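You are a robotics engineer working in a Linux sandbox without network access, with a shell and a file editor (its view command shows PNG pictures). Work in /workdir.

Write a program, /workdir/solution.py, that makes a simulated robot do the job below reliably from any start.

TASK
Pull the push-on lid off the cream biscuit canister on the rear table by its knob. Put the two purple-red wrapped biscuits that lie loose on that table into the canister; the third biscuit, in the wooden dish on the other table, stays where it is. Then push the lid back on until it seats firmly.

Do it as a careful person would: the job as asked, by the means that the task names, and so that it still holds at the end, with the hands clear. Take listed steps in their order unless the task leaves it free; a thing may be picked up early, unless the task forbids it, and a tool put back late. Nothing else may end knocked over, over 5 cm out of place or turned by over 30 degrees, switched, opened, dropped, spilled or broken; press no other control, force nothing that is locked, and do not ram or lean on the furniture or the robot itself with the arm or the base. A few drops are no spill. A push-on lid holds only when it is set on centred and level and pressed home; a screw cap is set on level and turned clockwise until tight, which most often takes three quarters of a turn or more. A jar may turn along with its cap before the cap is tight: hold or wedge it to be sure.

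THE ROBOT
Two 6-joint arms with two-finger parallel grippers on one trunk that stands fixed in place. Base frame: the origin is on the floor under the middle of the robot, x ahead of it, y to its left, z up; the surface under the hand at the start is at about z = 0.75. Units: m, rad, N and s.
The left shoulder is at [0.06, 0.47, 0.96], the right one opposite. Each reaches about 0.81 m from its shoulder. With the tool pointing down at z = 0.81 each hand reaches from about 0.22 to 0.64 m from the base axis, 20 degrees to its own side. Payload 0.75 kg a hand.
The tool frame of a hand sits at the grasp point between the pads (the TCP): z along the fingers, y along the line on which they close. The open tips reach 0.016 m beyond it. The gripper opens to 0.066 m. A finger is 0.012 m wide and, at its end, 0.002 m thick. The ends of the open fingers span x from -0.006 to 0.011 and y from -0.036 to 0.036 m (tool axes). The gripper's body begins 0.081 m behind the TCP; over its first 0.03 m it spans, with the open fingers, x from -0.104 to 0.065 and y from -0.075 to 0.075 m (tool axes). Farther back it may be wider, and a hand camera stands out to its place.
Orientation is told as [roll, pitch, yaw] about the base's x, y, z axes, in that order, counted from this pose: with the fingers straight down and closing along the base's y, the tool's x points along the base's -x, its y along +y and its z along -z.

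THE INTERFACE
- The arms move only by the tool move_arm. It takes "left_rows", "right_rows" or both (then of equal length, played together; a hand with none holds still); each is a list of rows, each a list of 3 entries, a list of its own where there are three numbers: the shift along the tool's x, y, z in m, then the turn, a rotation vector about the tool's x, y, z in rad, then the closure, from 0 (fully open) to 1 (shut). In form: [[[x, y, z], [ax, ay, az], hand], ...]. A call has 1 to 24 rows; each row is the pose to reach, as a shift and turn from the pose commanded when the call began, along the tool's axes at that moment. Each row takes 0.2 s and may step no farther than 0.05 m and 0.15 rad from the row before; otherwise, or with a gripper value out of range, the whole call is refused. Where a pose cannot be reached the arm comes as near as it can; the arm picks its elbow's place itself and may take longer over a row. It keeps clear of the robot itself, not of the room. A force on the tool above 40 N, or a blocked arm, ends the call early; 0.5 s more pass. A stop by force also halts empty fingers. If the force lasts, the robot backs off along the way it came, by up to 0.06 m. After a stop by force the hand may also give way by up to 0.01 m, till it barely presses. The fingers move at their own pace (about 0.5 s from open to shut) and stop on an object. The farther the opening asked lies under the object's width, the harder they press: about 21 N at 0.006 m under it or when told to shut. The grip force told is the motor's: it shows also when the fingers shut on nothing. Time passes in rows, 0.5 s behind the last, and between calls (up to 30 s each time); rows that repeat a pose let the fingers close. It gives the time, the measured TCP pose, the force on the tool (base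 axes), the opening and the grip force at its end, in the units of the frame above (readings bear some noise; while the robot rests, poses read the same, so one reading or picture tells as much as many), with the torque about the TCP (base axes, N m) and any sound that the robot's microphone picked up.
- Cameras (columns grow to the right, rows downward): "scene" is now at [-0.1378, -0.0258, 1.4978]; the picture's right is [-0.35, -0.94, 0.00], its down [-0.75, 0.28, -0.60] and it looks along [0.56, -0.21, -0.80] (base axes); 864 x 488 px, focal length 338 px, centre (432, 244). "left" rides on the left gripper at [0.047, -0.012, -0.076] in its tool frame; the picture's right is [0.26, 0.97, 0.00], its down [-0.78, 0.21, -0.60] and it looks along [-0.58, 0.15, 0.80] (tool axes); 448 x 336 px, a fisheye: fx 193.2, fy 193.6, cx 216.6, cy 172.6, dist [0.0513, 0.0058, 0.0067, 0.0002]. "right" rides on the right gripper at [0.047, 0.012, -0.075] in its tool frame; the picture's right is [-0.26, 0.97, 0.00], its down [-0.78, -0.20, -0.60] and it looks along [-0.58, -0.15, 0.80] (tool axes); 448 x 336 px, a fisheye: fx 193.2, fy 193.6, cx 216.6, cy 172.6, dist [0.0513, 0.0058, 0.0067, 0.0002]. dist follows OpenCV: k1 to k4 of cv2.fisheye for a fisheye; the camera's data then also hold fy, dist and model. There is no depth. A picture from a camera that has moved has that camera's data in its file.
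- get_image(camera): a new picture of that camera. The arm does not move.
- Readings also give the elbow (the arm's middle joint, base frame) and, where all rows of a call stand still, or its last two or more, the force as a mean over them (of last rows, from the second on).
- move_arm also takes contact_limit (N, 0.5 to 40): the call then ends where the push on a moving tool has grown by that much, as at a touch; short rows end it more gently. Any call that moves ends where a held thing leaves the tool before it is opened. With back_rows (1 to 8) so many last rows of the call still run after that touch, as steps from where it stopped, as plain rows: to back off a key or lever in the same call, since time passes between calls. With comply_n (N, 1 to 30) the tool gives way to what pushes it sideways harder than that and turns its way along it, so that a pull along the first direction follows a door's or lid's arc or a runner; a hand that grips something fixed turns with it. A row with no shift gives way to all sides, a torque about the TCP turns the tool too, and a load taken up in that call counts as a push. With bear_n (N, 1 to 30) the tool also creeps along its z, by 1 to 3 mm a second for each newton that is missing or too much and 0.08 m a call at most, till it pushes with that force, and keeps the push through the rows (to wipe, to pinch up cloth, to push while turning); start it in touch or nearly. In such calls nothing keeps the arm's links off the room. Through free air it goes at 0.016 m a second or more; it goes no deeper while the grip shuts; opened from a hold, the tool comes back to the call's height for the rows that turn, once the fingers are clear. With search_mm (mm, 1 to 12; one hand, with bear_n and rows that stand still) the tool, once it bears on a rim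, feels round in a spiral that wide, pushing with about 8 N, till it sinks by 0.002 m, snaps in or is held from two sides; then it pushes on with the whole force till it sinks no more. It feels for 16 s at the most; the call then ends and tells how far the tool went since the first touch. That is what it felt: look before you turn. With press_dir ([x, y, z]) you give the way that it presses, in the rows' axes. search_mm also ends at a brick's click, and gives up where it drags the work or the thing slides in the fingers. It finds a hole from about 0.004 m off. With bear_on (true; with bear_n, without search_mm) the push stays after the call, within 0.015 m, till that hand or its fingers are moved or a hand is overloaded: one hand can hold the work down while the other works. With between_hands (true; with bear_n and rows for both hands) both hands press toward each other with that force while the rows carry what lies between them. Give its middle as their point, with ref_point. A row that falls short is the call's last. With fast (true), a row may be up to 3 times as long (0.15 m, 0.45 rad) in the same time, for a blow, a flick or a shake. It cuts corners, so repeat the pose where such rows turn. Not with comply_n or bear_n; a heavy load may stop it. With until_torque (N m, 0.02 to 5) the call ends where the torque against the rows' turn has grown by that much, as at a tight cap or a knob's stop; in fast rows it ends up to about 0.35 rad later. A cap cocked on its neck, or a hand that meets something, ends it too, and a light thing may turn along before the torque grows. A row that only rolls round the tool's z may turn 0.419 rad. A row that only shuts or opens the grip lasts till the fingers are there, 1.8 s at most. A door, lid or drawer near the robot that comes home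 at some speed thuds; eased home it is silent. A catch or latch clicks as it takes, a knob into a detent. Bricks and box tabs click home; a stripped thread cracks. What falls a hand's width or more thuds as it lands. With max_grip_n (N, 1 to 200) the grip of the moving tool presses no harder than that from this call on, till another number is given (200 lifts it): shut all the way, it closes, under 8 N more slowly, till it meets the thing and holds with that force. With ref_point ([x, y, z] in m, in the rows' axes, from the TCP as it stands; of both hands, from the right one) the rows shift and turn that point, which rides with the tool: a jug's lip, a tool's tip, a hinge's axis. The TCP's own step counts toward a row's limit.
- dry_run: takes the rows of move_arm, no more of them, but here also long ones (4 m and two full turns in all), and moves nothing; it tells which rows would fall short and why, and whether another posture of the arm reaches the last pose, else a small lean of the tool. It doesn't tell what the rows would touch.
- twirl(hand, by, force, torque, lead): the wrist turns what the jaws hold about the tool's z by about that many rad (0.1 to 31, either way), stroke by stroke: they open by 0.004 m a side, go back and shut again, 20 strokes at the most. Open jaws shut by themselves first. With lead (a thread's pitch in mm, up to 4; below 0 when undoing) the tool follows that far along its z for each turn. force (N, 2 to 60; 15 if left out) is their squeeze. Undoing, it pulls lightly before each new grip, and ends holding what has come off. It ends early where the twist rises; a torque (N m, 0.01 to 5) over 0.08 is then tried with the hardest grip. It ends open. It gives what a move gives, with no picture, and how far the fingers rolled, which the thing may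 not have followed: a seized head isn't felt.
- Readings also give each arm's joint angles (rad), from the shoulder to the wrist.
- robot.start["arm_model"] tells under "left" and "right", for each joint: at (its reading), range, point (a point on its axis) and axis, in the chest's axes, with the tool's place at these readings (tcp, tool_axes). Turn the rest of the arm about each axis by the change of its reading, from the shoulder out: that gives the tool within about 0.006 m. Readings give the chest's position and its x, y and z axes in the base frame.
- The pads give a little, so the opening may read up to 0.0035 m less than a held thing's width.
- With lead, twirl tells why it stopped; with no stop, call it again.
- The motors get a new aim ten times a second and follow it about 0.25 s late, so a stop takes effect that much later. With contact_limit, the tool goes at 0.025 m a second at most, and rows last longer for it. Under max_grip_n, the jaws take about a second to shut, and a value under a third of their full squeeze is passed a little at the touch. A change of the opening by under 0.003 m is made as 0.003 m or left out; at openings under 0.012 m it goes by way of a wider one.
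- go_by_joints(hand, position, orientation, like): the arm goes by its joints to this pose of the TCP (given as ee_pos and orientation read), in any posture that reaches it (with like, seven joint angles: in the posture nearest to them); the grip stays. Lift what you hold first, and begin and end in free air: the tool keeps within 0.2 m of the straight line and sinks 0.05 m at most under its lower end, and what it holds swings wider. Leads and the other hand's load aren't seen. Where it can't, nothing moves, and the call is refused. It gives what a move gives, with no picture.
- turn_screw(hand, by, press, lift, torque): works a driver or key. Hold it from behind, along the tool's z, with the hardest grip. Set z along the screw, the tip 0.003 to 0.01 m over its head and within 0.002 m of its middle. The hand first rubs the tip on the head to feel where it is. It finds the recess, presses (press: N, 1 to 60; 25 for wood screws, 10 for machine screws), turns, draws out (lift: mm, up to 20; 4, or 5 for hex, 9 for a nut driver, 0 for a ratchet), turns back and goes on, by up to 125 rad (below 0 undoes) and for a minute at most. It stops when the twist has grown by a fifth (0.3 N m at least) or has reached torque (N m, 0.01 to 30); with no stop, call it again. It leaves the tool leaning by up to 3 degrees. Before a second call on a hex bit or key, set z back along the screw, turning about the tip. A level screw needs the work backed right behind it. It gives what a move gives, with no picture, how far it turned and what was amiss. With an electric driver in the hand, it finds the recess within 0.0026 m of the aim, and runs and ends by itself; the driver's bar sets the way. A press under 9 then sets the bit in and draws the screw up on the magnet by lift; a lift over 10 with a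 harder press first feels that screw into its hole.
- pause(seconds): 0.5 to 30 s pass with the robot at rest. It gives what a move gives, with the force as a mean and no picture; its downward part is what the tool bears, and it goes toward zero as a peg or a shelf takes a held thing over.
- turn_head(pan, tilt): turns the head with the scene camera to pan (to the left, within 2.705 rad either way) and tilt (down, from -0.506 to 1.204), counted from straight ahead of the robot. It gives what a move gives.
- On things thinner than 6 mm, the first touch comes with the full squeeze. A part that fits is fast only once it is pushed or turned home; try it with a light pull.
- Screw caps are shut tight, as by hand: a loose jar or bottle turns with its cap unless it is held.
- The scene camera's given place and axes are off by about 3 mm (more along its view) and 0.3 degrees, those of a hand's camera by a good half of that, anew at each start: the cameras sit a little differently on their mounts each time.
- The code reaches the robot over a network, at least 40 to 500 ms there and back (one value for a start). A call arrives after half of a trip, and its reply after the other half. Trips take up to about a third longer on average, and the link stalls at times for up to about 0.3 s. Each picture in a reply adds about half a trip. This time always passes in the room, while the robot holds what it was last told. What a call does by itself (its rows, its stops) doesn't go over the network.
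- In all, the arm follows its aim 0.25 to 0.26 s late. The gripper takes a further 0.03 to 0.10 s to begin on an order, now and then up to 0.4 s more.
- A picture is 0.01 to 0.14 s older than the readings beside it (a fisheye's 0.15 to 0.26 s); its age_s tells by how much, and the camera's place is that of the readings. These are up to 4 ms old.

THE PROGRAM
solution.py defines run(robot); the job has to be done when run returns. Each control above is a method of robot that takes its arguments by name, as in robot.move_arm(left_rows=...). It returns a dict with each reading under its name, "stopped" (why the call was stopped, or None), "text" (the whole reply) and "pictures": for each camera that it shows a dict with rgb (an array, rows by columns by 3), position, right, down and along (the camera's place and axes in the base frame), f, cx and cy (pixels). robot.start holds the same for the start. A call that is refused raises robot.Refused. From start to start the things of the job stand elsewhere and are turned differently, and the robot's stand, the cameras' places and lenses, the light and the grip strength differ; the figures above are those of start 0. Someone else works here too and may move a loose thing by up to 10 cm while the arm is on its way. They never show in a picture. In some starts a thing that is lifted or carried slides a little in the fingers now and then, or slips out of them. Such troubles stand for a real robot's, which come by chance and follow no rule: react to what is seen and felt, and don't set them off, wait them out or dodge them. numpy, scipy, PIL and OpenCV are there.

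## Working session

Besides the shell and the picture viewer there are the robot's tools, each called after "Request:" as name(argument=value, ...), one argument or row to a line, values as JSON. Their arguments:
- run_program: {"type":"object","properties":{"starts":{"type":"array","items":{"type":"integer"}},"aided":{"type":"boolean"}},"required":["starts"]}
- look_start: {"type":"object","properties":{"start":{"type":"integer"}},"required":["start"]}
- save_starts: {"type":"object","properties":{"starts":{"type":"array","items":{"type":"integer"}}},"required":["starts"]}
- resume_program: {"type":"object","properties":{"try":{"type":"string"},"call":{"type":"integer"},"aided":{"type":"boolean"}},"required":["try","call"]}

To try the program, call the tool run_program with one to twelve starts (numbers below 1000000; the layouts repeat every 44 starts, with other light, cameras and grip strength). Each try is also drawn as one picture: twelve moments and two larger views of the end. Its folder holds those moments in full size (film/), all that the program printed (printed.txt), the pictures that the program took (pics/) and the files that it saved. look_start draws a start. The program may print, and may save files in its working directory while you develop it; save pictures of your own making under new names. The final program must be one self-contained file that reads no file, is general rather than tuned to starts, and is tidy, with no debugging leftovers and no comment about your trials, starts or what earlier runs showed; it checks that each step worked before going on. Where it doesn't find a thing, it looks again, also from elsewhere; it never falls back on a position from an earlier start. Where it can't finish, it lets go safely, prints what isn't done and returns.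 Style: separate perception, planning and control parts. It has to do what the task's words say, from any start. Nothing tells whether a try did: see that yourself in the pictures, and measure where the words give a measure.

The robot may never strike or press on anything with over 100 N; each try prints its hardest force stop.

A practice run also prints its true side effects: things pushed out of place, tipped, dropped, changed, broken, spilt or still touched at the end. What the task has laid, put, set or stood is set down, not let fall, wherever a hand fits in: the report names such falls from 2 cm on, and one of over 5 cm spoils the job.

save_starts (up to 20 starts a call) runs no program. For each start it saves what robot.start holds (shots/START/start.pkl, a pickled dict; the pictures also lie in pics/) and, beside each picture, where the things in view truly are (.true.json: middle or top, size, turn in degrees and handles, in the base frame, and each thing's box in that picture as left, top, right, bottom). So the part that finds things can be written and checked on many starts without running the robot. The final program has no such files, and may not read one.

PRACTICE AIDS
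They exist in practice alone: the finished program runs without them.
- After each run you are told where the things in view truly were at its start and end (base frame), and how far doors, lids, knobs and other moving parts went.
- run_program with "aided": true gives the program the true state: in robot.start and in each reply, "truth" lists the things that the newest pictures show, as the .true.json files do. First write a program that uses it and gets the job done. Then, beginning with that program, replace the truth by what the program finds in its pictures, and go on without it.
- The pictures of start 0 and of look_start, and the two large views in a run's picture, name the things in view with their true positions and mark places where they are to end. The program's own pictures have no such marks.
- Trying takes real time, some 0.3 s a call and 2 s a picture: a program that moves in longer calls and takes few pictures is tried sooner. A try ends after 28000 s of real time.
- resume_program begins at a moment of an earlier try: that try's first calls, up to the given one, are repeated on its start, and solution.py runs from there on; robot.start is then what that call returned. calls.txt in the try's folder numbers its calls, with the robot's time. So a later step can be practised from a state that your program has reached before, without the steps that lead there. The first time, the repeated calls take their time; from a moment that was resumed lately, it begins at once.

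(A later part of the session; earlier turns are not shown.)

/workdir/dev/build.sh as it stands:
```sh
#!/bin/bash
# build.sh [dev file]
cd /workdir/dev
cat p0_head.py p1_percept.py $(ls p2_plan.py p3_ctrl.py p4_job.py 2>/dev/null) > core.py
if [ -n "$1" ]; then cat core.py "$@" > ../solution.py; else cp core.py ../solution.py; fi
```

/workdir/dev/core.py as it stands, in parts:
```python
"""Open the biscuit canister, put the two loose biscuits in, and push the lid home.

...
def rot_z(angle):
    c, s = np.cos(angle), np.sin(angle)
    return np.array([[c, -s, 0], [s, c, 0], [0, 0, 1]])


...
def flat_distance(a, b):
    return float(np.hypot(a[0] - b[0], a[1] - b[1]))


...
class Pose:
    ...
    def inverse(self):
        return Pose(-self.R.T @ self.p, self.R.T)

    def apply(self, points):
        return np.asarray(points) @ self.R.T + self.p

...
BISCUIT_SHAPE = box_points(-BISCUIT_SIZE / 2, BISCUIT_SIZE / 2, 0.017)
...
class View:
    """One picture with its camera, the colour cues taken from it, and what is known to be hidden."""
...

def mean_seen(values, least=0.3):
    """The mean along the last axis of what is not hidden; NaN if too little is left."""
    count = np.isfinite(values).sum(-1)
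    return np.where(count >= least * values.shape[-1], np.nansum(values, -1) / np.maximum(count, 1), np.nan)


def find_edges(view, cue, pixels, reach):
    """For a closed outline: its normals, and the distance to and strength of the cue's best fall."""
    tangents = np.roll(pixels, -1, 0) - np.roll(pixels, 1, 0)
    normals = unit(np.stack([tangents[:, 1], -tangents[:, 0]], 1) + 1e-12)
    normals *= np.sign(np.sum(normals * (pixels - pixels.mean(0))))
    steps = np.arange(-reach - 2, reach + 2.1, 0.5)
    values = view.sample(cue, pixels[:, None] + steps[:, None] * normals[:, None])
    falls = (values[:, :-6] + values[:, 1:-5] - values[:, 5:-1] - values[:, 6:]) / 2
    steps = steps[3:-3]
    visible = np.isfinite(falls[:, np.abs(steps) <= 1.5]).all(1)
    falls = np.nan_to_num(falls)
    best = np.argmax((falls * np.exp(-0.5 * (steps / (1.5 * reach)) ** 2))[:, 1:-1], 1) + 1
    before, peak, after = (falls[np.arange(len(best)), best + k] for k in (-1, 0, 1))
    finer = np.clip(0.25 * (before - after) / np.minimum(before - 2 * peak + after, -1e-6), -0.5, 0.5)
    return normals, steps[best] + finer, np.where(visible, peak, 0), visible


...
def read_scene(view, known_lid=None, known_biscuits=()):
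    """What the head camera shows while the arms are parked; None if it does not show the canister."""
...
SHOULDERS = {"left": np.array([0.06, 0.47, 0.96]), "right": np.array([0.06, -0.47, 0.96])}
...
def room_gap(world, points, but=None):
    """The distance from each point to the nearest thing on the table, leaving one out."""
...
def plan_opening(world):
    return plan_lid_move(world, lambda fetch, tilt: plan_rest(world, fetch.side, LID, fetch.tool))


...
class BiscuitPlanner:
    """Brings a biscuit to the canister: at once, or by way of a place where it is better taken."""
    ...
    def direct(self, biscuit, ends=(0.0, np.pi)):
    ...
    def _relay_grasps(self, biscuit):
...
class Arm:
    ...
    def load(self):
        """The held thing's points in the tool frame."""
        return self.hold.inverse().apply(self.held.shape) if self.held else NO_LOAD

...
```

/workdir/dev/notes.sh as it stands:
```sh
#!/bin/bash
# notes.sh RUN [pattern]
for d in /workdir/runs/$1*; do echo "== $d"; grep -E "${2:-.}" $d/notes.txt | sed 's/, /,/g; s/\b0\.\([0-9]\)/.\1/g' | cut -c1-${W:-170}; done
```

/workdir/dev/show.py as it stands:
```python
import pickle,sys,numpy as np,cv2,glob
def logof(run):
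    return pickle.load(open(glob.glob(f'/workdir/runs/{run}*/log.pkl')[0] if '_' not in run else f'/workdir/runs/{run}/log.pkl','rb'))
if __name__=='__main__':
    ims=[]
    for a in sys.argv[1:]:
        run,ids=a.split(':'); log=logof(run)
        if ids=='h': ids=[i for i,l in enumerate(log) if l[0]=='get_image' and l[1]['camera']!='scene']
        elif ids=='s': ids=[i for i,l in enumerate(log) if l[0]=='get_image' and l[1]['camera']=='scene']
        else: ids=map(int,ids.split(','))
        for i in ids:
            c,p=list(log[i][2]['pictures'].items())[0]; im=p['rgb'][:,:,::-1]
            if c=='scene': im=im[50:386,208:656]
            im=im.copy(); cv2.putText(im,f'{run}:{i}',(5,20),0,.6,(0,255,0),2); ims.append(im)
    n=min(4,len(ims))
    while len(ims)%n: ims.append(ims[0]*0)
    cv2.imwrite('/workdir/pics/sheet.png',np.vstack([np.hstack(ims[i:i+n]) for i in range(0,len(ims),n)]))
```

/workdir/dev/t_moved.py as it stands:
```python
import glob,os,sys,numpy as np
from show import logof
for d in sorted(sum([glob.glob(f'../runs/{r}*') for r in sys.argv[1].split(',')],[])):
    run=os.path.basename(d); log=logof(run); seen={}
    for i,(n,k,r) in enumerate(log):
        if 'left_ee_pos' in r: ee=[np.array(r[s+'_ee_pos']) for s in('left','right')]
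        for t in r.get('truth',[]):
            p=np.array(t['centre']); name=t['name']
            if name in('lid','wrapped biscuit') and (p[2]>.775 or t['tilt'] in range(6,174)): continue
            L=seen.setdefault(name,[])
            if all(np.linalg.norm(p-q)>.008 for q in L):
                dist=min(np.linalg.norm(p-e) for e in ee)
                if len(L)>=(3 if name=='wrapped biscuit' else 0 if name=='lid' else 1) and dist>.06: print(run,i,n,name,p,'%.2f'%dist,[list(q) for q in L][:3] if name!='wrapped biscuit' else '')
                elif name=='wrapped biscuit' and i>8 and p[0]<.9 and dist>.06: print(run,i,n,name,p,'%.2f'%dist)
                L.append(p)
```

```bash
cd /workdir/dev; cat t_scene.py; time python3 t_scene.py 2>&1 | tail -12; time python3 t_plan.py 2>&1 | cut -c1-190
```

```text
import pickle,json,time,sys
from core import *
np.set_printoptions(precision=0,suppress=True)
D=pickle.load(open('survey.pkl','rb'))
for s in sorted(D):
    pic,th=D[s]
    t0=time.time(); v=View(pic); L=find_lid(v,RIM_Z)
    lid=[t for t in th if t['name']=='lid'][0]
    o=f'{s} '+('nolid' if L is None else f"{(L.pose.p-lid['centre'])[:2]*1000} {L.support:.2f}")
    if L: v.hide(np.vstack([L.pose.apply(CAN_SHAPE),L.pose.apply(LID_SHAPE),L.pose.apply(KNOB_SHAPE)]),1)
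    for b in find_biscuits(v):
        t=min([t for t in th if 'wrapped' in t['name']],key=lambda t:flat_distance(t['centre'],b.pose.p))
        o+=f" | {(b.pose.p-t['centre'])[:2]*1000} {(np.degrees(b.pose.yaw)-t['yaw']+90)%180-90:.0f} {b.support:.2f} {b.seen:.1f}"
    print(o,'%.1fs'%(time.time()-t0))
20 [-5.  6.] 0.95 | [-3.  6.] -0 0.99 1.0 | [-2.  6.] 0 0.96 1.0 0.6s
21 [-4.  1.] 0.95 | [-2.  0.] 0 1.00 1.0 | [-2.  1.] 0 1.00 1.0 0.6s
22 [1. 2.] 0.92 | [-1.  2.] -1 1.00 1.0 | [3. 3.] 2 1.00 0.5 0.6s
23 [4. 3.] 0.95 | [3. 2.] -2 1.00 1.0 | [6. 5.] -0 0.96 1.0 0.6s
24 [ 1. -0.] 0.89 | [0. 2.] 1 0.86 1.0 | [-0.  0.] -1 1.00 1.0 0.6s
25 [ 9. -1.] 0.96 | [ 9. -2.] 0 1.00 1.0 | [9. 1.] 1 1.00 1.0 0.6s
26 [-4.  0.] 0.83 | [-2. -1.] 2 0.99 1.0 | [-3. -0.] -0 1.00 1.0 0.6s
27 [-1.  7.] 0.94 | [0. 9.] 0 1.00 1.0 | [-1.  7.] -1 0.99 1.0 0.6s
28 [8. 5.] 0.98 | [10.  3.] -0 1.00 1.0 | [10.  7.] 0 1.00 1.0 0.6s
29 [-1.  0.] 0.78 | [ 2. -1.] 1 1.00 1.0 | [-6. -2.] -8 0.96 1.0 0.8s
30 [-3. -0.] 0.94 | [-2.  1.] -2 1.00 1.0 | [-2. -1.] -0 1.00 1.0 0.5s
31 [ 7. -1.] 0.92 | [ 8. -4.] -1 1.00 1.0 | [6. 1.] 1 1.00 1.0 0.6s
0 lid r23 [ 0.59 -0.4 ] 0.0/0.0 cl r23 0.3 | D r29 c1.5 ins 26 z-18 c0.5 | D l29 c0.6 ins 26 z-18 c0.5 2s
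1 lid r23 [ 0.38 -0.43] 0.0/0.8 cl r23 1.1 | D l29 c1.8 ins 26 z-18 c0.5 | D l29 c1.3 ins 26 z-18 c0.5 2s
2 lid l23 [0.56 0.23] 0.1/0.2 cl l23 0.5 | R r17 c0.4 [ 0.44 -0.31] c6.1 | D l37 c0.0 ins 34 z-12 c0.9 4s
3 lid r46 [ 0.44 -0.43] 0.0/1.0 cl r46 1.4 | R r17 c0.3 [0.35 0.02] c6.7 | D l37 c0.0 ins 52 z-2 c1.2 5s
4 lid r46 [ 0.53 -0.4 ] 0.0/0.8 cl r46 1.2 | D r37 c0.0 ins 52 z-2 c1.4 | D l37 c0.0 ins 52 z-2 c1.2 2s
5 lid l23 [0.32 0.17] 0.0/1.0 cl l23 1.1 | R l0 c1.0 [0.38 0.23] c6.8 | D l29 c1.4 ins 26 z-18 c0.5 3s
6 lid r57 [ 0.56 -0.43] 0.7/1.8 cl r57 2.2 | D l29 c1.4 ins 26 z-18 c0.5 | R l17 c0.0 [0.32 0.26] c6.5 3s
7 lid l23 [0.56 0.29] 0.0/0.0 cl l23 0.3 | D r37 c0.0 ins 43 z-8 c0.9 | R l0 c0.2 [0.47 0.26] c6.0 5s
8 lid l23 [0.62 0.38] 0.0/0.2 cl l23 0.3 | R r33 c2.0 [ 0.35 -0.31] c8.5 | R l0 c0.0 [0.56 0.32] c5.7 9s
9 lid r23 [ 0.41 -0.43] 0.0/0.8 cl r23 1.1 | D r37 c0.2 ins 26 z-18 c0.5 | D r29 c8.6 ins 26 z-18 c0.5 2s
10 lid l34 [0.62 0.14] 0.3/2.1 cl l34 1.0 | D l29 c0.6 ins 26 z-18 c0.5 | D l37 c0.8 ins 26 z-18 c0.5 2s
11 lid r34 [ 0.53 -0.43] 0.0/0.9 cl r34 1.3 | D r37 c0.0 ins 43 z-8 c1.1 | D l37 c0.1 ins 26 z-18 c0.7 2s
12 lid r34 [ 0.41 -0.04] 0.2/1.2 cl r34 1.3 | D r37 c0.0 ins 52 z-2 c1.3 | R l32 c0.4 [0.38 0.11] c7.4 4s
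13 lid r23 [ 0.62 -0.43] 0.0/0.1 cl r23 0.3 | D r37 c0.0 ins 26 z-18 c0.5 | D l29 c0.2 ins 26 z-18 c0.5 2s
14 lid r23 [ 0.56 -0.46] 0.0/0.6 cl r23 0.5 | D r29 c0.2 ins 26 z-18 c0.5 | D r37 c0.1 ins 26 z-18 c0.5 2s
15 lid l23 [0.56 0.29] 0.0/0.0 cl l23 0.3 | D r37 c0.0 ins 43 z-8 c0.9 | D l37 c0.0 ins 34 z-12 c0.8 2s
16 lid l23 [ 0.32 -0.01] 0.0/0.9 cl l23 0.3 | R l0 c0.0 [0.32 0.08] c6.0 | D l29 c0.2 ins 26 z-18 c0.5 3s
17 lid l46 [0.38 0.14] 0.0/0.9 cl l46 1.2 | D r37 c0.3 ins 60 z6 c1.8 | R l33 c3.0 [0.44 0.2 ] c9.7 5s
18 lid r23 [ 0.5 -0.4] 0.0/0.6 cl r23 0.9 | D r37 c0.0 ins 26 z-18 c0.5 | R l46 c2.5 [ 0.41 -0.01] c8.3 3s
19 lid r46 [ 0.44 -0.43] 0.0/1.0 cl r46 1.4 | D r29 c0.5 ins 52 z-2 c1.2 | D l46 c0.2 ins 52 z2 c1.5 2s
20 lid r23 [ 0.56 -0.46] 0.0/0.2 cl r23 0.5 | D r37 c0.0 ins 26 z-18 c0.5 | D r46 c0.9 ins 26 z-20 c0.5 2s
21 lid r23 [ 0.59 -0.43] 0.1/0.1 cl r23 0.4 | D r37 c0.0 ins 34 z-12 c0.9 | D l46 c0.2 ins 52 z2 c1.5 2s
22 lid l23 [0.56 0.26] 0.0/0.0 cl l23 0.3 | R r0 c0.0 [ 0.44 -0.34] c5.7 | R r33 c2.1 [ 0.44 -0.37] c8.0 8s
23 lid r46 [ 0.53 -0.43] 0.1/0.9 cl r46 1.3 | D r37 c0.1 ins 60 z6 c1.8 | D l37 c1.0 ins 26 z-18 c0.6 2s
24 lid r23 [ 0.59 -0.43] 0.2/0.2 cl r23 0.6 | D r29 c0.9 ins 34 z-12 c0.9 | R l17 c0.0 [0.53 0.29] c6.1 6s
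25 lid r23 [ 0.41 -0.43] 0.0/0.8 cl r23 1.1 | D r37 c0.0 ins 34 z-12 c0.8 | D r29 c2.6 ins 34 z-12 c0.8 2s
26 lid r34 [ 0.41 -0.43] 0.0/0.9 cl r34 1.3 | D r37 c0.0 ins 52 z-2 c1.3 | D l37 c0.7 ins 52 z-2 c1.7 1s
27 lid l23 [0.56 0.29] 0.0/0.0 cl l23 0.3 | R r0 c0.0 [ 0.41 -0.31] c5.7 | D l46 c0.2 ins 26 z-20 c0.5 5s
28 lid r46 [ 0.56 -0.43] 0.6/1.4 cl r46 1.8 | D r37 c0.0 ins 60 z6 c1.8 | R l19 c2.1 [0.38 0.23] c8.0 4s
29 lid l23 [0.38 0.11] 0.4/1.3 cl l23 1.1 | D l46 c5.0 ins 34 z-14 c0.9 | R l9 c1.2 [0.38 0.17] c7.6 3s
30 lid l23 [0.59 0.35] 0.0/0.0 cl l23 0.3 | D r29 c4.5 ins 60 z4 c2.0 | R l0 c0.0 [0.35 0.08] c5.8 5s
31 lid r46 [ 0.56 -0.43] 0.0/0.8 cl r46 1.2 | D r37 c0.0 ins 52 z-2 c1.2 | R l0 c0.2 [0.35 0.17] c6.0 5s
real	0m19.943s
user	0m17.995s
sys	0m2.215s

real	1m45.714s
user	1m41.063s
sys	0m5.280s
```

```bash
cd /workdir/dev; python3 - <<'EOF'
s=open('p1_percept.py').read()
a=s.index('def mean_seen'); b=s.index('def find_edges')
open('p1_percept.py','w').write(s[:a]+s[b:])
EOF
./build.sh dwrap.py; python3 t_moved.py 024 | head -20
cat > t_mc.py <<'EOF'
import pickle,time,sys
from core import *
np.set_printoptions(precision=3,suppress=True)
D=pickle.load(open('survey.pkl','rb'))
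rng=np.random.default_rng(int(sys.argv[1]))
rel=[]
for s,(pic,th) in sorted(D.items()):
    c=np.array([t for t in th if 'canister' in t['name']][0]['centre'])
    rel+=[(np.array(t['centre'])-c)[:2] for t in th if 'wrapped' in t['name'] and t['centre'][0]<.9]
rel=np.array(rel); print('dist',np.percentile(np.linalg.norm(rel,axis=1),[0,10,50,90,100]),'dx',np.percentile(rel[:,0],[0,10,50,90,100]))
n=bad=0
for s,(pic,th) in sorted(D.items()):
    if s%2!=int(sys.argv[1])%2: continue
    tb=[Pose(t['centre'],rot_z(np.radians(t['yaw']))) for t in th if 'wrapped' in t['name'] and t['centre'][0]<.9]
    W=read_scene(View(pic),None,tb); m=plan_opening(W)
    W.lid=Pose((m.leave.tool@m.fetch.tool.inverse()).p); W.is_open=True; P=BiscuitPlanner(W)
    for k in range(25):
        d=rel[rng.integers(len(rel))]*[1,rng.choice([-1,1])]+rng.normal(0,.025,2)
        b=Pose([*(W.canister.p[:2]+d),.758],rot_z(rng.uniform(0,np.pi)))
        if np.hypot(*d)<.11 or b.p[0]<.28 or b.p[0]>.66 or room_gap(replace(W,biscuits=[]),b.apply(BISCUIT_SHAPE)).min()<.012: continue
        W.biscuits=[b]; n+=1
        if not (P.direct(b) or P._relay_grasps(b)):
            bad+=1; print(s,W.canister.p[:2],b.p[:2],round(np.degrees(b.yaw)),'r',round(min(flat_distance(b.p,x) for x in SHOULDERS.values()),3),'d',round(np.hypot(*d),3))
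print(n,bad)
EOF
(python3 t_mc.py 0 > /tmp/mc0 & python3 t_mc.py 1 > /tmp/mc1; wait); cat /tmp/mc0 /tmp/mc1
```

```text
024_start53 76 get_image glass pebble [0.267 0.364 0.753] 0.41 [[np.float64(0.319), np.float64(0.339), np.float64(0.753)]]
024_start54 40 get_image glass pebble [0.289 0.399 0.753] 0.15 [[np.float64(0.319), np.float64(0.389), np.float64(0.753)]]
024_start54 40 get_image glass pebble [0.267 0.414 0.753] 0.17 [[np.float64(0.319), np.float64(0.389), np.float64(0.753)], [np.float64(0.289), np.float64(0.399), np.float64(0.753)]]
024_start54 40 get_image glass pebble [0.268 0.454 0.753] 0.18 [[np.float64(0.319), np.float64(0.389), np.float64(0.753)], [np.float64(0.289), np.float64(0.399), np.float64(0.753)], [np.float64(0.267), np.float64(0.414), np.float64(0.753)]]
024_start54 40 get_image glass pebble [0.248 0.431 0.753] 0.18 [[np.float64(0.319), np.float64(0.389), np.float64(0.753)], [np.float64(0.289), np.float64(0.399), np.float64(0.753)], [np.float64(0.267), np.float64(0.414), np.float64(0.753)]]
024_start56 188 get_image glass pebble [0.318 0.36  0.753] 0.42 [[np.float64(0.326), np.float64(0.335), np.float64(0.753)]]
024_start60 77 get_image glass pebble [0.317 0.364 0.753] 0.16 [[np.float64(0.276), np.float64(0.335), np.float64(0.753)]]
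024_start60 77 get_image glass pebble [0.268 0.36  0.753] 0.17 [[np.float64(0.276), np.float64(0.335), np.float64(0.753)], [np.float64(0.317), np.float64(0.364), np.float64(0.753)]]
024_start60 77 get_image glass pebble [0.298 0.381 0.753] 0.18 [[np.float64(0.276), np.float64(0.335), np.float64(0.753)], [np.float64(0.317), np.float64(0.364), np.float64(0.753)], [np.float64(0.268), np.float64(0.36), np.float64(0.753)]]
024_start60 77 get_image glass pebble [0.318 0.404 0.753] 0.19 [[np.float64(0.276), np.float64(0.335), np.float64(0.753)], [np.float64(0.317), np.float64(0.364), np.float64(0.753)], [np.float64(0.268), np.float64(0.36), np.float64(0.753)]]
024_start60 79 get_image glass pebble [0.369 0.339 0.753] 0.10 [[np.float64(0.276), np.float64(0.335), np.float64(0.753)], [np.float64(0.317), np.float64(0.364), np.float64(0.753)], [np.float64(0.268), np.float64(0.36), np.float64(0.753)]]
024_start60 79 get_image glass pebble [0.339 0.349 0.753] 0.11 [[np.float64(0.276), np.float64(0.335), np.float64(0.753)], [np.float64(0.317), np.float64(0.364), np.float64(0.753)], [np.float64(0.268), np.float64(0.36), np.float64(0.753)]]
024_start61 108 get_image glass pebble [0.389 0.349 0.753] 0.19 [[np.float64(0.419), np.float64(0.339), np.float64(0.753)]]
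024_start61 108 get_image glass pebble [0.367 0.364 0.753] 0.21 [[np.float64(0.419), np.float64(0.339), np.float64(0.753)], [np.float64(0.389), np.float64(0.349), np.float64(0.753)]]
024_start61 108 get_image glass pebble [0.348 0.381 0.753] 0.23 [[np.float64(0.419), np.float64(0.339), np.float64(0.753)], [np.float64(0.389), np.float64(0.349), np.float64(0.753)], [np.float64(0.367), np.float64(0.364), np.float64(0.753)]]
024_start61 108 get_image glass pebble [0.368 0.404 0.753] 0.23 [[np.float64(0.419), np.float64(0.339), np.float64(0.753)], [np.float64(0.389), np.float64(0.349), np.float64(0.753)], [np.float64(0.367), np.float64(0.364), np.float64(0.753)]]
024_start62 60 get_image glass pebble [0.317 0.364 0.753] 0.42 [[np.float64(0.318), np.float64(0.404), np.float64(0.753)]]
024_start62 60 get_image glass pebble [0.369 0.339 0.753] 0.42 [[np.float64(0.318), np.float64(0.404), np.float64(0.753)], [np.float64(0.317), np.float64(0.364), np.float64(0.753)]]
024_start62 60 get_image glass pebble [0.276 0.335 0.753] 0.43 [[np.float64(0.318), np.float64(0.404), np.float64(0.753)], [np.float64(0.317), np.float64(0.364), np.float64(0.753)], [np.float64(0.369), np.float64(0.339), np.float64(0.753)]]
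024_start62 82 move_arm wrapped biscuit [0.514 0.068 0.758] 0.20 
dist [0.118 0.137 0.187 0.242 0.274] dx [-0.215 -0.154 -0.065  0.044  0.18 ]
12 [ 0.625 -0.117] [0.641 0.024] 77 r 0.733 d 0.142
12 [ 0.625 -0.117] [0.638 0.023] 72 r 0.731 d 0.141
28 [0.48  0.104] [0.645 0.081] 19 r 0.702 d 0.166
277 3
dist [0.118 0.137 0.187 0.242 0.274] dx [-0.215 -0.154 -0.065  0.044  0.18 ]
15 [0.468 0.009] [0.653 0.1  ] 48 r 0.699 d 0.206
287 1
```

Request:
run_program(
  starts=[65,66,67,68,69,70,71,72,73,74,75,105],
)

```text
start 65: the program ran to its end; ended at 265 s after 150 calls; force stops 0; side effects: none; picture: runs/025_start65/film.png
truly, at the start (base frame, m): biscuit canister middle [0.52, -0.052, 0.817], turned -37.0 degrees; wrapped biscuit middle [0.393, -0.176, 0.758], turned 174.0 degrees; wrapped biscuit middle [0.503, 0.15, 0.758], turned 172.0 degrees; lid middle [0.52, -0.052, 0.893], turned -37.0 degrees
truly, at the end (base frame, m): biscuit canister middle [0.519, -0.052, 0.817], turned -37.0 degrees; wrapped biscuit middle [0.519, -0.051, 0.77], turned 68.0 degrees; wrapped biscuit middle [0.519, -0.052, 0.788], turned 120.0 degrees; plastic wrapping film middle [0.558, 0.43, 0.754], its own corners [[0.72, 0.376, 0.758], [0.642, 0.579, 0.754], [0.404, 0.474, 0.762], [0.475, 0.321, 0.782]], 90% lying open
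truly, parts that move: glasses case lid turns from 0 (shut) to 95 (open) degrees: -0 at the start, -0 to -0 on the way, -0 at the end
Done: both biscuits are in the canister, and the lid has snapped home.
END unseen  []

start 66: the program ran to its end; ended at 386 s after 206 calls; force stops 0; side effects: none; picture: runs/025_start66/film.png
truly, at the start (base frame, m): biscuit canister middle [0.333, -0.033, 0.817], turned 81.0 degrees; wrapped biscuit middle [0.299, -0.299, 0.758], turned 49.0 degrees; wrapped biscuit middle [0.491, 0.002, 0.758], turned 27.0 degrees; lid middle [0.333, -0.033, 0.893], turned 81.0 degrees
truly, at the end (base frame, m): biscuit canister middle [0.333, -0.033, 0.817], turned 82.0 degrees; plastic wrapping film middle [0.458, 0.43, 0.754], its own corners [[0.62, 0.376, 0.758], [0.542, 0.579, 0.754], [0.304, 0.474, 0.762], [0.375, 0.321, 0.782]], 90% lying open; glasses case lid middle [0.583, -0.395, 0.779], turned to -0.0 degrees (shut 0.0, open 95.0)
truly, parts that move: glasses case lid turns from 0 (shut) to 95 (open) degrees: -0 at the start, -0 to -0 on the way, -0 at the end
Done: both biscuits are in the canister, and the lid has snapped home.
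END unseen  []

start 67: the program ran to its end; ended at 255 s after 152 calls; force stops 0; side effects: none; picture: runs/025_start67/film.png
truly, at the start (base frame, m): biscuit canister middle [0.496, 0.072, 0.817], turned 102.0 degrees; wrapped biscuit middle [0.389, -0.13, 0.758], turned -102.0 degrees; wrapped biscuit middle [0.546, 0.22, 0.758], turned -174.0 degrees; lid middle [0.496, 0.072, 0.893], turned 102.0 degrees
truly, at the end (base frame, m): biscuit canister middle [0.496, 0.072, 0.817], turned 104.0 degrees; wrapped biscuit middle [0.496, 0.072, 0.769], turned 1.0 degrees; plastic wrapping film middle [0.458, 0.48, 0.754], its own corners [[0.62, 0.426, 0.758], [0.542, 0.629, 0.754], [0.304, 0.524, 0.762], [0.375, 0.371, 0.782]], 90% lying open
truly, parts that move: glasses case lid turns from 0 (shut) to 95 (open) degrees: -0 at the start, -0 to -0 on the way, -0 at the end
Done: both biscuits are in the canister, and the lid has snapped home.
END unseen  []

start 68: the program ran to its end; ended at 322 s after 180 calls; force stops 0; side effects: none; picture: runs/025_start68/film.png
truly, at the start (base frame, m): biscuit canister middle [0.478, -0.007, 0.817], turned 178.0 degrees; wrapped biscuit middle [0.322, -0.084, 0.758], turned 77.0 degrees; wrapped biscuit middle [0.426, 0.147, 0.758], turned 130.0 degrees; lid middle [0.478, -0.007, 0.893], turned 178.0 degrees
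truly, at the end (base frame, m): biscuit canister middle [0.478, -0.007, 0.817], turned 178.0 degrees; wrapped biscuit middle [0.478, -0.007, 0.769], turned -105.0 degrees; wrapped biscuit middle [0.499, -0.021, 0.823], turned -68.0 degrees; plastic wrapping film middle [0.558, 0.53, 0.754], its own corners [[0.719, 0.476, 0.758], [0.642, 0.68, 0.754], [0.404, 0.574, 0.762], [0.475, 0.421, 0.782]], 90% lying open
truly, parts that move: glasses case lid turns from 0 (shut) to 95 (open) degrees: -0 at the start, -0 to -0 on the way, -0 at the end
Done: both biscuits are in the canister, and the lid has snapped home.
END unseen  []

start 69: the program ran to its end; ended at 250 s after 149 calls; force stops 0; side effects: none; picture: runs/025_start69/film.png
truly, at the start (base frame, m): biscuit canister middle [0.499, -0.046, 0.817], turned -82.0 degrees; wrapped biscuit middle [0.291, -0.203, 0.758], turned 120.0 degrees; wrapped biscuit middle [0.321, 0.086, 0.758], turned -53.0 degrees; lid middle [0.499, -0.046, 0.893], turned -82.0 degrees; coffee cup middle [0.598, -0.241, 0.783], turned -55.0 degrees; saucer middle [0.591, -0.231, 0.76], turned 90.0 degrees; glasses case lid middle [0.583, -0.385, 0.779], turned to -0.0 degrees (shut 0.0, open 95.0); glasses case middle [0.583, -0.385, 0.759], turned 114.0 degrees
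truly, at the end (base frame, m): biscuit canister middle [0.499, -0.045, 0.817], turned -83.0 degrees; wrapped biscuit middle [0.499, -0.045, 0.769], turned -108.0 degrees; wrapped biscuit middle [0.498, -0.045, 0.787], turned 81.0 degrees; plastic wrapping film middle [0.458, 0.43, 0.754], its own corners [[0.62, 0.376, 0.758], [0.542, 0.579, 0.754], [0.304, 0.474, 0.762], [0.375, 0.321, 0.782]], 90% lying open; glasses case lid middle [0.583, -0.385, 0.779], turned to -0.0 degrees (shut 0.0, open 95.0); glasses case middle [0.583, -0.385, 0.759], turned 114.0 degrees
truly, parts that move: glasses case lid turns from 0 (shut) to 95 (open) degrees: -0 at the start, -0 to -0 on the way, -0 at the end
Done: both biscuits are in the canister, and the lid has snapped home.
END unseen  []

start 70: the program ran to its end; ended at 357 s after 174 calls; force stops 0; side effects: none; picture: runs/025_start70/film.png
truly, at the start (base frame, m): biscuit canister middle [0.55, -0.023, 0.817], turned -157.0 degrees; wrapped biscuit middle [0.409, -0.15, 0.758], turned 95.0 degrees; wrapped biscuit middle [0.534, 0.119, 0.758], turned 74.0 degrees; lid middle [0.55, -0.023, 0.893], turned -157.0 degrees; coffee cup middle [0.598, -0.214, 0.783], turned -55.0 degrees
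truly, at the end (base frame, m): biscuit canister middle [0.55, -0.024, 0.817], turned -157.0 degrees; wrapped biscuit middle [0.55, -0.024, 0.769], turned 75.0 degrees; wrapped biscuit middle [0.551, -0.023, 0.79], turned 145.0 degrees; plastic wrapping film middle [0.458, 0.53, 0.754], its own corners [[0.62, 0.476, 0.758], [0.542, 0.679, 0.754], [0.304, 0.574, 0.762], [0.375, 0.421, 0.782]], 90% lying open; glasses case lid middle [0.583, -0.359, 0.779], turned to -0.0 degrees (shut 0.0, open 95.0)
truly, parts that move: glasses case lid turns from 0 (shut) to 95 (open) degrees: -0 at the start, -0 to -0 on the way, -0 at the end
Setback: the right arm was stopped (stopped in row 5 (right hand): the held thing left the tool; the commanded pose is now the measured one).
Done: both biscuits are in the canister, and the lid has snapped home.
END unseen  []

start 71: the program ran to its end; ended at 322 s after 174 calls; force stops 0; side effects: none; picture: runs/025_start71/film.png
truly, at the start (base frame, m): biscuit canister middle [0.374, -0.014, 0.817], turned -2.0 degrees; wrapped biscuit middle [0.329, -0.214, 0.758], turned -155.0 degrees; wrapped biscuit middle [0.384, 0.105, 0.758], turned 105.0 degrees; lid middle [0.374, -0.014, 0.893], turned -2.0 degrees
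truly, at the end (base frame, m): biscuit canister middle [0.375, -0.013, 0.817], turned -2.0 degrees; plastic wrapping film middle [0.508, 0.48, 0.754], its own corners [[0.67, 0.426, 0.758], [0.592, 0.629, 0.754], [0.354, 0.524, 0.762], [0.425, 0.371, 0.782]], 90% lying open
truly, parts that move: glasses case lid turns from 0 (shut) to 95 (open) degrees: -0 at the start, -0 to -0 on the way, -0 at the end
Done: both biscuits are in the canister, and the lid has snapped home.
END unseen  []

start 72: the program ran to its end; ended at 370 s after 209 calls; force stops 0; side effects: none; picture: runs/025_start72/film.png
truly, at the start (base frame, m): biscuit canister middle [0.472, 0.099, 0.817], turned -76.0 degrees; wrapped biscuit middle [0.447, -0.166, 0.758], turned -174.0 degrees; wrapped biscuit middle [0.517, 0.211, 0.758], turned 177.0 degrees; lid middle [0.472, 0.099, 0.893], turned -76.0 degrees
truly, at the end (base frame, m): biscuit canister middle [0.472, 0.099, 0.817], turned -75.0 degrees; wrapped biscuit middle [0.472, 0.099, 0.77], turned -126.0 degrees; wrapped biscuit middle [0.469, 0.109, 0.793], turned -180.0 degrees; plastic wrapping film middle [0.558, 0.48, 0.754], its own corners [[0.72, 0.426, 0.758], [0.642, 0.629, 0.754], [0.404, 0.524, 0.762], [0.475, 0.371, 0.782]], 90% lying open
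truly, parts that move: glasses case lid turns from 0 (shut) to 95 (open) degrees: -0 at the start, -0 to -0 on the way, -0 at the end
Setback: a thing is not where it was seen.
Done: both biscuits are in the canister, and the lid has snapped home.
END unseen  []

start 73: the program ran to its end; ended at 318 s after 177 calls; force stops 0; side effects: none; picture: runs/025_start73/film.png
truly, at the start (base frame, m): biscuit canister middle [0.564, 0.091, 0.817], turned -172.0 degrees; wrapped biscuit middle [0.493, -0.089, 0.758], turned -21.0 degrees; wrapped biscuit middle [0.605, 0.243, 0.758], turned 104.0 degrees; lid middle [0.564, 0.091, 0.893], turned -172.0 degrees
truly, at the end (base frame, m): biscuit canister middle [0.564, 0.093, 0.817], turned -171.0 degrees; plastic wrapping film middle [0.558, 0.43, 0.754], its own corners [[0.72, 0.376, 0.758], [0.642, 0.579, 0.754], [0.404, 0.474, 0.762], [0.475, 0.321, 0.782]], 90% lying open
truly, parts that move: glasses case lid turns from 0 (shut) to 95 (open) degrees: -0 at the start, -0 to -0 on the way, -0 at the end
Done: both biscuits are in the canister, and the lid has snapped home.
END unseen  []

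start 74: the program ran to its end; ended at 446 s after 204 calls; force stops 0; side effects: none; picture: runs/025_start74/film.png
truly, at the start (base frame, m): biscuit canister middle [0.509, 0.073, 0.817], turned -179.0 degrees; wrapped biscuit middle [0.478, -0.174, 0.758], turned 28.0 degrees; wrapped biscuit middle [0.345, 0.218, 0.758], turned -19.0 degrees; lid middle [0.509, 0.073, 0.893], turned -179.0 degrees
truly, at the end (base frame, m): biscuit canister middle [0.509, 0.074, 0.817], turned -179.0 degrees; plastic wrapping film middle [0.508, 0.53, 0.754], its own corners [[0.67, 0.476, 0.758], [0.592, 0.679, 0.754], [0.354, 0.574, 0.762], [0.425, 0.421, 0.782]], 90% lying open
truly, parts that move: glasses case lid turns from 0 (shut) to 95 (open) degrees: -0 at the start, -0 to -0 on the way, -0 at the end
Done: both biscuits are in the canister, and the lid has snapped home.
END unseen  []

start 75: the program ran to its end; ended at 298 s after 176 calls; force stops 0; side effects: none; picture: runs/025_start75/film.png
truly, at the start (base frame, m): biscuit canister middle [0.483, 0.051, 0.817], turned 19.0 degrees; wrapped biscuit middle [0.388, -0.171, 0.758], turned 142.0 degrees; wrapped biscuit middle [0.488, 0.188, 0.758], turned 86.0 degrees; lid middle [0.483, 0.051, 0.893], turned 19.0 degrees
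truly, at the end (base frame, m): biscuit canister middle [0.482, 0.051, 0.817], turned 20.0 degrees; wrapped biscuit middle [0.482, 0.051, 0.771], turned 35.0 degrees; wrapped biscuit middle [0.482, 0.057, 0.796], turned 163.0 degrees; plastic wrapping film middle [0.508, 0.43, 0.754], its own corners [[0.67, 0.376, 0.758], [0.592, 0.58, 0.754], [0.354, 0.474, 0.762], [0.425, 0.321, 0.782]], 90% lying open
truly, parts that move: glasses case lid turns from 0 (shut) to 95 (open) degrees: -0 at the start, -0 to -0 on the way, -0 at the end
Done: both biscuits are in the canister, and the lid has snapped home.
END unseen  []

start 105: the program ran to its end; ended at 340 s after 179 calls; force stops 0; side effects: none; picture: runs/025_start105/film.png
truly, at the start (base frame, m): biscuit canister middle [0.573, 0.008, 0.817], turned 18.0 degrees; wrapped biscuit middle [0.422, -0.157, 0.758], turned -164.0 degrees; wrapped biscuit middle [0.64, 0.189, 0.758], turned -122.0 degrees; lid middle [0.573, 0.008, 0.893], turned 18.0 degrees
truly, at the end (base frame, m): biscuit canister middle [0.573, 0.008, 0.817], turned 19.0 degrees; wrapped biscuit middle [0.573, 0.008, 0.769], turned -161.0 degrees; wrapped biscuit middle [0.573, 0.008, 0.787], turned 174.0 degrees; plastic wrapping film middle [0.558, 0.48, 0.754], its own corners [[0.72, 0.426, 0.758], [0.642, 0.629, 0.754], [0.404, 0.524, 0.762], [0.475, 0.371, 0.782]], 90% lying open
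truly, parts that move: glasses case lid turns from 0 (shut) to 95 (open) degrees: -0 at the start, -0 to -0 on the way, -0 at the end
Done: both biscuits are in the canister, and the lid has snapped home.
END unseen  []
```

```bash
cd /workdir/dev; W=170 ./notes.sh 025_start72 'SETB|find_|>|heard|push|lower' | head -70; W=150 ./notes.sh 025_start74 'SETB|find_biscuits S|> ' ; W=150 ./notes.sh 025_start70 'SETB|find_biscuits S|> '
```

```text
== /workdir/runs/025_start72
  0 > survey 
  7 find_mouth S None
  7 find_lid S [.4751 .0975 .885 ] tilt[0. 0.] yaw0 sup0.95 seen1.00
  7 find_biscuits S [ .4522 -.1691  .758 ] tilt[0. 0.] yaw7 sup1.00 seen1.00 | [.5215 .2098 .758 ] tilt[0. 0.] yaw-3 sup1.00 seen0.99
  7 > open_canister 
 11 find_lid H [.4743 .091  .8798] tilt[ 3.1 -0. ] yaw0 sup0.91 seen0.67
 13 find_lid H [.4771 .0925 .8807] tilt[ 2.5 -.6] yaw0 sup0.81 seen0.77
 17 move_arm stopped: None heard: pop
 18 > put_down 
 30 lower True sunk [-2.2 -.5 18.8] 
 32 > survey 
 34 find_mouth S [.4744 .0974 .885 ] tilt[0. 0.] yaw0 sup1.00 seen1.00
 34 find_lid S None
 34 find_lid S [ .5547 -.4192  .764 ] tilt[0. 0.] yaw0 sup0.97 seen1.00
 34 find_biscuits S [ .4522 -.1691  .758 ] tilt[0. 0.] yaw6 sup1.00 seen1.00 | [.5221 .2099 .758 ] tilt[0. 0.] yaw-4 sup1.00 seen1.00
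 34 > pick_biscuit 
 39 find_biscuits H [ .4542 -.1816  .7599] tilt[4.3 1.4] yaw1 sup1.00 seen1.00
 41 find_biscuits H [ .4577 -.1802  .7593] tilt[ 5.  -.1] yaw2 sup0.97 seen1.00
 45 > insert 
 50 find_mouth H [.4951 .0726 .8826] tilt[ 1.3 -.3] yaw0 sup1.00 seen0.82
 50 SETBACK a thing is not where it was seen
 50 > survey 
 53 find_mouth S [.4744 .0974 .885 ] tilt[0. 0.] yaw0 sup1.00 seen1.00
 53 find_lid S None
 53 find_lid S [ .5547 -.4192  .764 ] tilt[0. 0.] yaw0 sup0.97 seen1.00
 53 find_biscuits S [.5219 .2098 .758 ] tilt[0. 0.] yaw-4 sup1.00 seen1.00
 53 > set_aside 
 53 > put_down 
 62 lower True sunk [-1.3 -1.  13.9] 
 64 > survey 
 66 find_mouth S [.4744 .0974 .885 ] tilt[0. 0.] yaw0 sup1.00 seen1.00
 66 find_lid S None
 66 find_lid S [ .5545 -.4192  .764 ] tilt[0. 0.] yaw0 sup0.97 seen1.00
 66 find_biscuits S [ .4045 -.3295  .758 ] tilt[0. 0.] yaw158 sup0.99 seen1.00 | [.5217 .21   .758 ] tilt[0. 0.] yaw-3 sup1.00 seen1.00
 66 > pick_biscuit 
 71 find_biscuits H [ .403  -.3381  .7618] tilt[ 4.4 -1. ] yaw154 sup1.00 seen1.00
 73 find_biscuits H [ .4067 -.3381  .7615] tilt[ 4.3 -1. ] yaw155 sup0.99 seen1.00
 77 > insert 
 83 find_mouth H [.4947 .0729 .8828] tilt[ 1.4 -.3] yaw0 sup1.00 seen0.81
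 92 lower False sunk [ .5  .2 88.5] 
 97 lower False sunk [ .7  .2 34.5] 
100 > survey 
104 find_mouth S [.4744 .0975 .885 ] tilt[0. 0.] yaw0 sup1.00 seen1.00
104 find_lid S None
104 find_lid S [ .5548 -.4192  .764 ] tilt[0. 0.] yaw0 sup0.98 seen1.00
104 find_biscuits S [.5218 .2099 .758 ] tilt[0. 0.] yaw-4 sup1.00 seen1.00
104 > pick_biscuit 
109 find_biscuits H [.5147 .2129 .7598] tilt[ .6 -1.1] yaw2 sup1.00 seen1.00
111 find_biscuits H [.5147 .2126 .7575] tilt[ .2 -0. ] yaw2 sup1.00 seen1.00
115 > put_down 
129 lower True sunk [-2.   1.5 21.7] 
131 > survey 
133 find_mouth S [.4744 .0974 .885 ] tilt[0. 0.] yaw0 sup1.00 seen1.00
133 find_lid S None
133 find_lid S [ .5546 -.4193  .764 ] tilt[0. 0.] yaw0 sup0.97 seen1.00
133 find_biscuits S [.3839 .2259 .758 ] tilt[0. 0.] yaw8 sup1.00 seen1.00
133 > pick_biscuit 
138 find_biscuits H [.3823 .2248 .7577] tilt[3.5 1.6] yaw12 sup1.00 seen1.00
140 find_biscuits H [.3829 .228  .7597] tilt[-2.3  1.1] yaw12 sup0.84 seen1.00
145 > insert 
150 find_mouth H [.4709 .0993 .8807] tilt[-.5  .4] yaw0 sup1.00 seen0.65
159 lower False sunk [-.5  1.1 88.9] 
164 lower False sunk [-.7 -.2 35.1] 
167 > survey 
171 find_mouth S [.4746 .097  .885 ] tilt[0. 0.] yaw0 sup1.00 seen1.00
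171 find_lid S None
171 find_lid S [ .5547 -.4191  .764 ] tilt[0. 0.] yaw0 sup0.97 seen1.00
171 find_biscuits S 
171 > close_canister 
== /workdir/runs/025_start74
  0 > survey 
  7 find_biscuits S [ .4773 -.177   .758 ] tilt[0. 0.] yaw26 sup1.00 seen1.00 | [.347  .2126 .758 ] tilt[0. 0.] yaw160 sup1.00 seen1.00
  7 > open_canister 
 18 > put_down 
 35 > survey 
 37 find_biscuits S [ .4773 -.177   .758 ] tilt[0. 0.] yaw25 sup1.00 seen1.00 | [.3471 .2126 .758 ] tilt[0. 0.] yaw160 sup1.00 seen1.00
 37 > pick_biscuit 
 48 > put_down 
 62 > survey 
 65 find_biscuits S [ .477 -.177  .758] tilt[0. 0.] yaw26 sup1.00 seen1.00 | [.3438 .0717 .758 ] tilt[0. 0.] yaw5 sup0.99 seen1.00
 65 > pick_biscuit 
 76 > insert 
 98 > survey 
102 find_biscuits S [ .4772 -.1768  .758 ] tilt[0. 0.] yaw26 sup1.00 seen1.00
102 > pick_biscuit 
113 > put_down 
125 > survey 
128 find_biscuits S [ .3477 -.0684  .758 ] tilt[0. 0.] yaw86 sup0.89 seen1.00
128 > pick_biscuit 
139 > insert 
160 > survey 
164 find_biscuits S 
164 > close_canister 
184 > hook_lid 
202 > survey 
204 find_biscuits S 
== /workdir/runs/025_start70
  0 > survey 
  7 find_biscuits S [ .4094 -.1602  .758 ] tilt[0. 0.] yaw95 sup1.00 seen1.00 | [.5332 .1127 .758 ] tilt[0. 0.] yaw74 sup1.00 seen1.00
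  7 > open_canister 
 18 > put_down 
 34 > survey 
 36 find_biscuits S [ .4096 -.1603  .758 ] tilt[0. 0.] yaw95 sup1.00 seen1.00 | [.5332 .1127 .758 ] tilt[0. 0.] yaw74 sup1.00 seen1.00
 36 > pick_biscuit 
 49 > insert 
 71 > survey 
 74 find_biscuits S [.5331 .1127 .758 ] tilt[0. 0.] yaw74 sup1.00 seen1.00
 74 > pick_biscuit 
 87 > insert 
109 > survey 
112 find_biscuits S 
112 > close_canister 
130 > hook_lid 
131 SETBACK the right arm was stopped (stopped in row 5 (right hand): the held thing left the tool; the commanded pose is now the measured one)
132 > survey 
136 find_biscuits S 
136 > close_canister 
154 > hook_lid 
172 > survey 
174 find_biscuits S 
```

```bash
cd /workdir/dev; W=120 ./notes.sh 025 'heard: (snap|pop)|push' | awk '/==/{printf "\n%s ", $2; next}{printf "%s | ", $0}' | sed 's/move_arm stopped: None heard://g; s/unseen//g; s#/workdir/runs/##' | cut -c1-220
```

```text
025_start105  18  pop | 168  snap | 173 push 8 [4.4,5.5,10.7]   | 174 push 15 [1.8,2.3,15.9]   | 
025_start65  17  pop | 141  snap | 144 push 8 [4.9,5.4,11.0]   | 145 push 15 [-.1,-.3,14.1]   | 
025_start66  17  pop | 196  snap | 200 push 8 [-1.4,2.7,9.9]   | 201 push 15 [-2.9,6.0,10.9]   | 
025_start67  19  pop | 142  snap | 144  pop | 145  snap | 146 push 8 [-3.5,-5.0,7.8]   | 147 push 15 [4.6,6.5,13.7]   | 
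025_start68  20  pop | 170  snap | 172  pop | 173  snap | 174 push 8 [10.3,11.0,14.9]   | 175 push 15 [11.1,12.9,19.9]   | 
025_start69  20  pop | 139  snap | 143 push 8 [-12.6,-13.8,6.2]   | 144 push 15 [-9.9,-10.0,10.9]   | 
025_start70  17  pop | 164  snap | 168 push 8 [-11.5,-10.6,4.9]   | 169 push 15 [18.8,17.1,19.5]   | 
025_start71  17  pop | 164  snap | 168 push 8 [1.4,-.6,9.6]   | 169 push 15 [2.8,-4.2,16.5]   | 
025_start72  17  pop | 200  snap | 201  pop | 202  snap | 203 push 8 [-3.6,-3.9,8.8]   | 204 push 15 [-8.2,-9.9,13.2]   | 
025_start73  16  pop | 166  snap | 171 push 8 [-15.7,11.5,5.0]   | 172 push 15 [3.0,-3.3,15.7]   | 
025_start74  17  pop | 194  snap | 198 push 8 [4.4,-4.0,12.8]   | 199 push 15 [5.7,-5.1,16.5]   | 
025_start75  18  pop | 165  snap | 168  pop | 169  snap | 170 push 8 [-2.6,-3.3,8.7]   | 171 push 15 [6.2,6.4,13.8]   | 
```

```bash
cd /workdir/dev; W=150 ./notes.sh 025_start70 '^1[23][0-9] '; python3 - <<'EOF'
import pickle, numpy as np
log = pickle.load(open('../runs/025_start70/log.pkl','rb'))
for i in range(126,134):
    r=log[i][2]
    if 'right_ee_pos' in r: print(i, log[i][0], r['clock'], r['right_ee_pos'], r['right_gripper_width'], r.get('heard'), r.get('stopped'))
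EOF
```

```text
== /workdir/runs/025_start70
123 find_lid H [ .4099 -.4202  .7574] tilt[ .8 -2.1] yaw0 sup1.00 seen0.69
125 find_lid H [ .41   -.4235  .7574] tilt[ .5 -1.3] yaw0 sup0.92 seen0.82
128 grip .0203 
130 > hook_lid 
131 move_arm stopped: stopped in row 5 (right hand): the held thing left the tool; the commanded pose is now the measured one heard: None
131 SETBACK the right arm was stopped (stopped in row 5 (right hand): the held thing left the tool; the commanded pose is now the measured one)
132 > survey 
136 find_mouth S [ .5517 -.0312  .885 ] tilt[0. 0.] yaw0 sup1.00 seen1.00
136 find_lid S None
136 find_lid S [ .4101 -.4385  .764 ] tilt[0. 0.] yaw0 sup0.94 seen1.00
136 find_biscuits S 
136 > close_canister 
126 move_arm 255.7 [0.4085, -0.4235, 0.7936] 0.0499 None None
127 move_arm 257.2 [0.4083, -0.4235, 0.7909] 0.0502 None None
128 move_arm 259.0 [0.4093, -0.4232, 0.7909] 0.0203 None None
129 move_arm 261.8 [0.4088, -0.4221, 0.8092] 0.0203 None None
130 move_arm 263.8 [0.4081, -0.4225, 0.8289] 0.0203 None None
131 move_arm 266.2 [0.408, -0.4221, 0.9189] 0.0 None stopped in row 5 (right hand): the held thing left the tool; the commanded pose is now the measured one
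132 move_arm 267.9 [0.4076, -0.4217, 0.9185] 0.0418 None None
133 move_arm 270.0 [0.4081, -0.4207, 0.9611] 0.0418 None None
```

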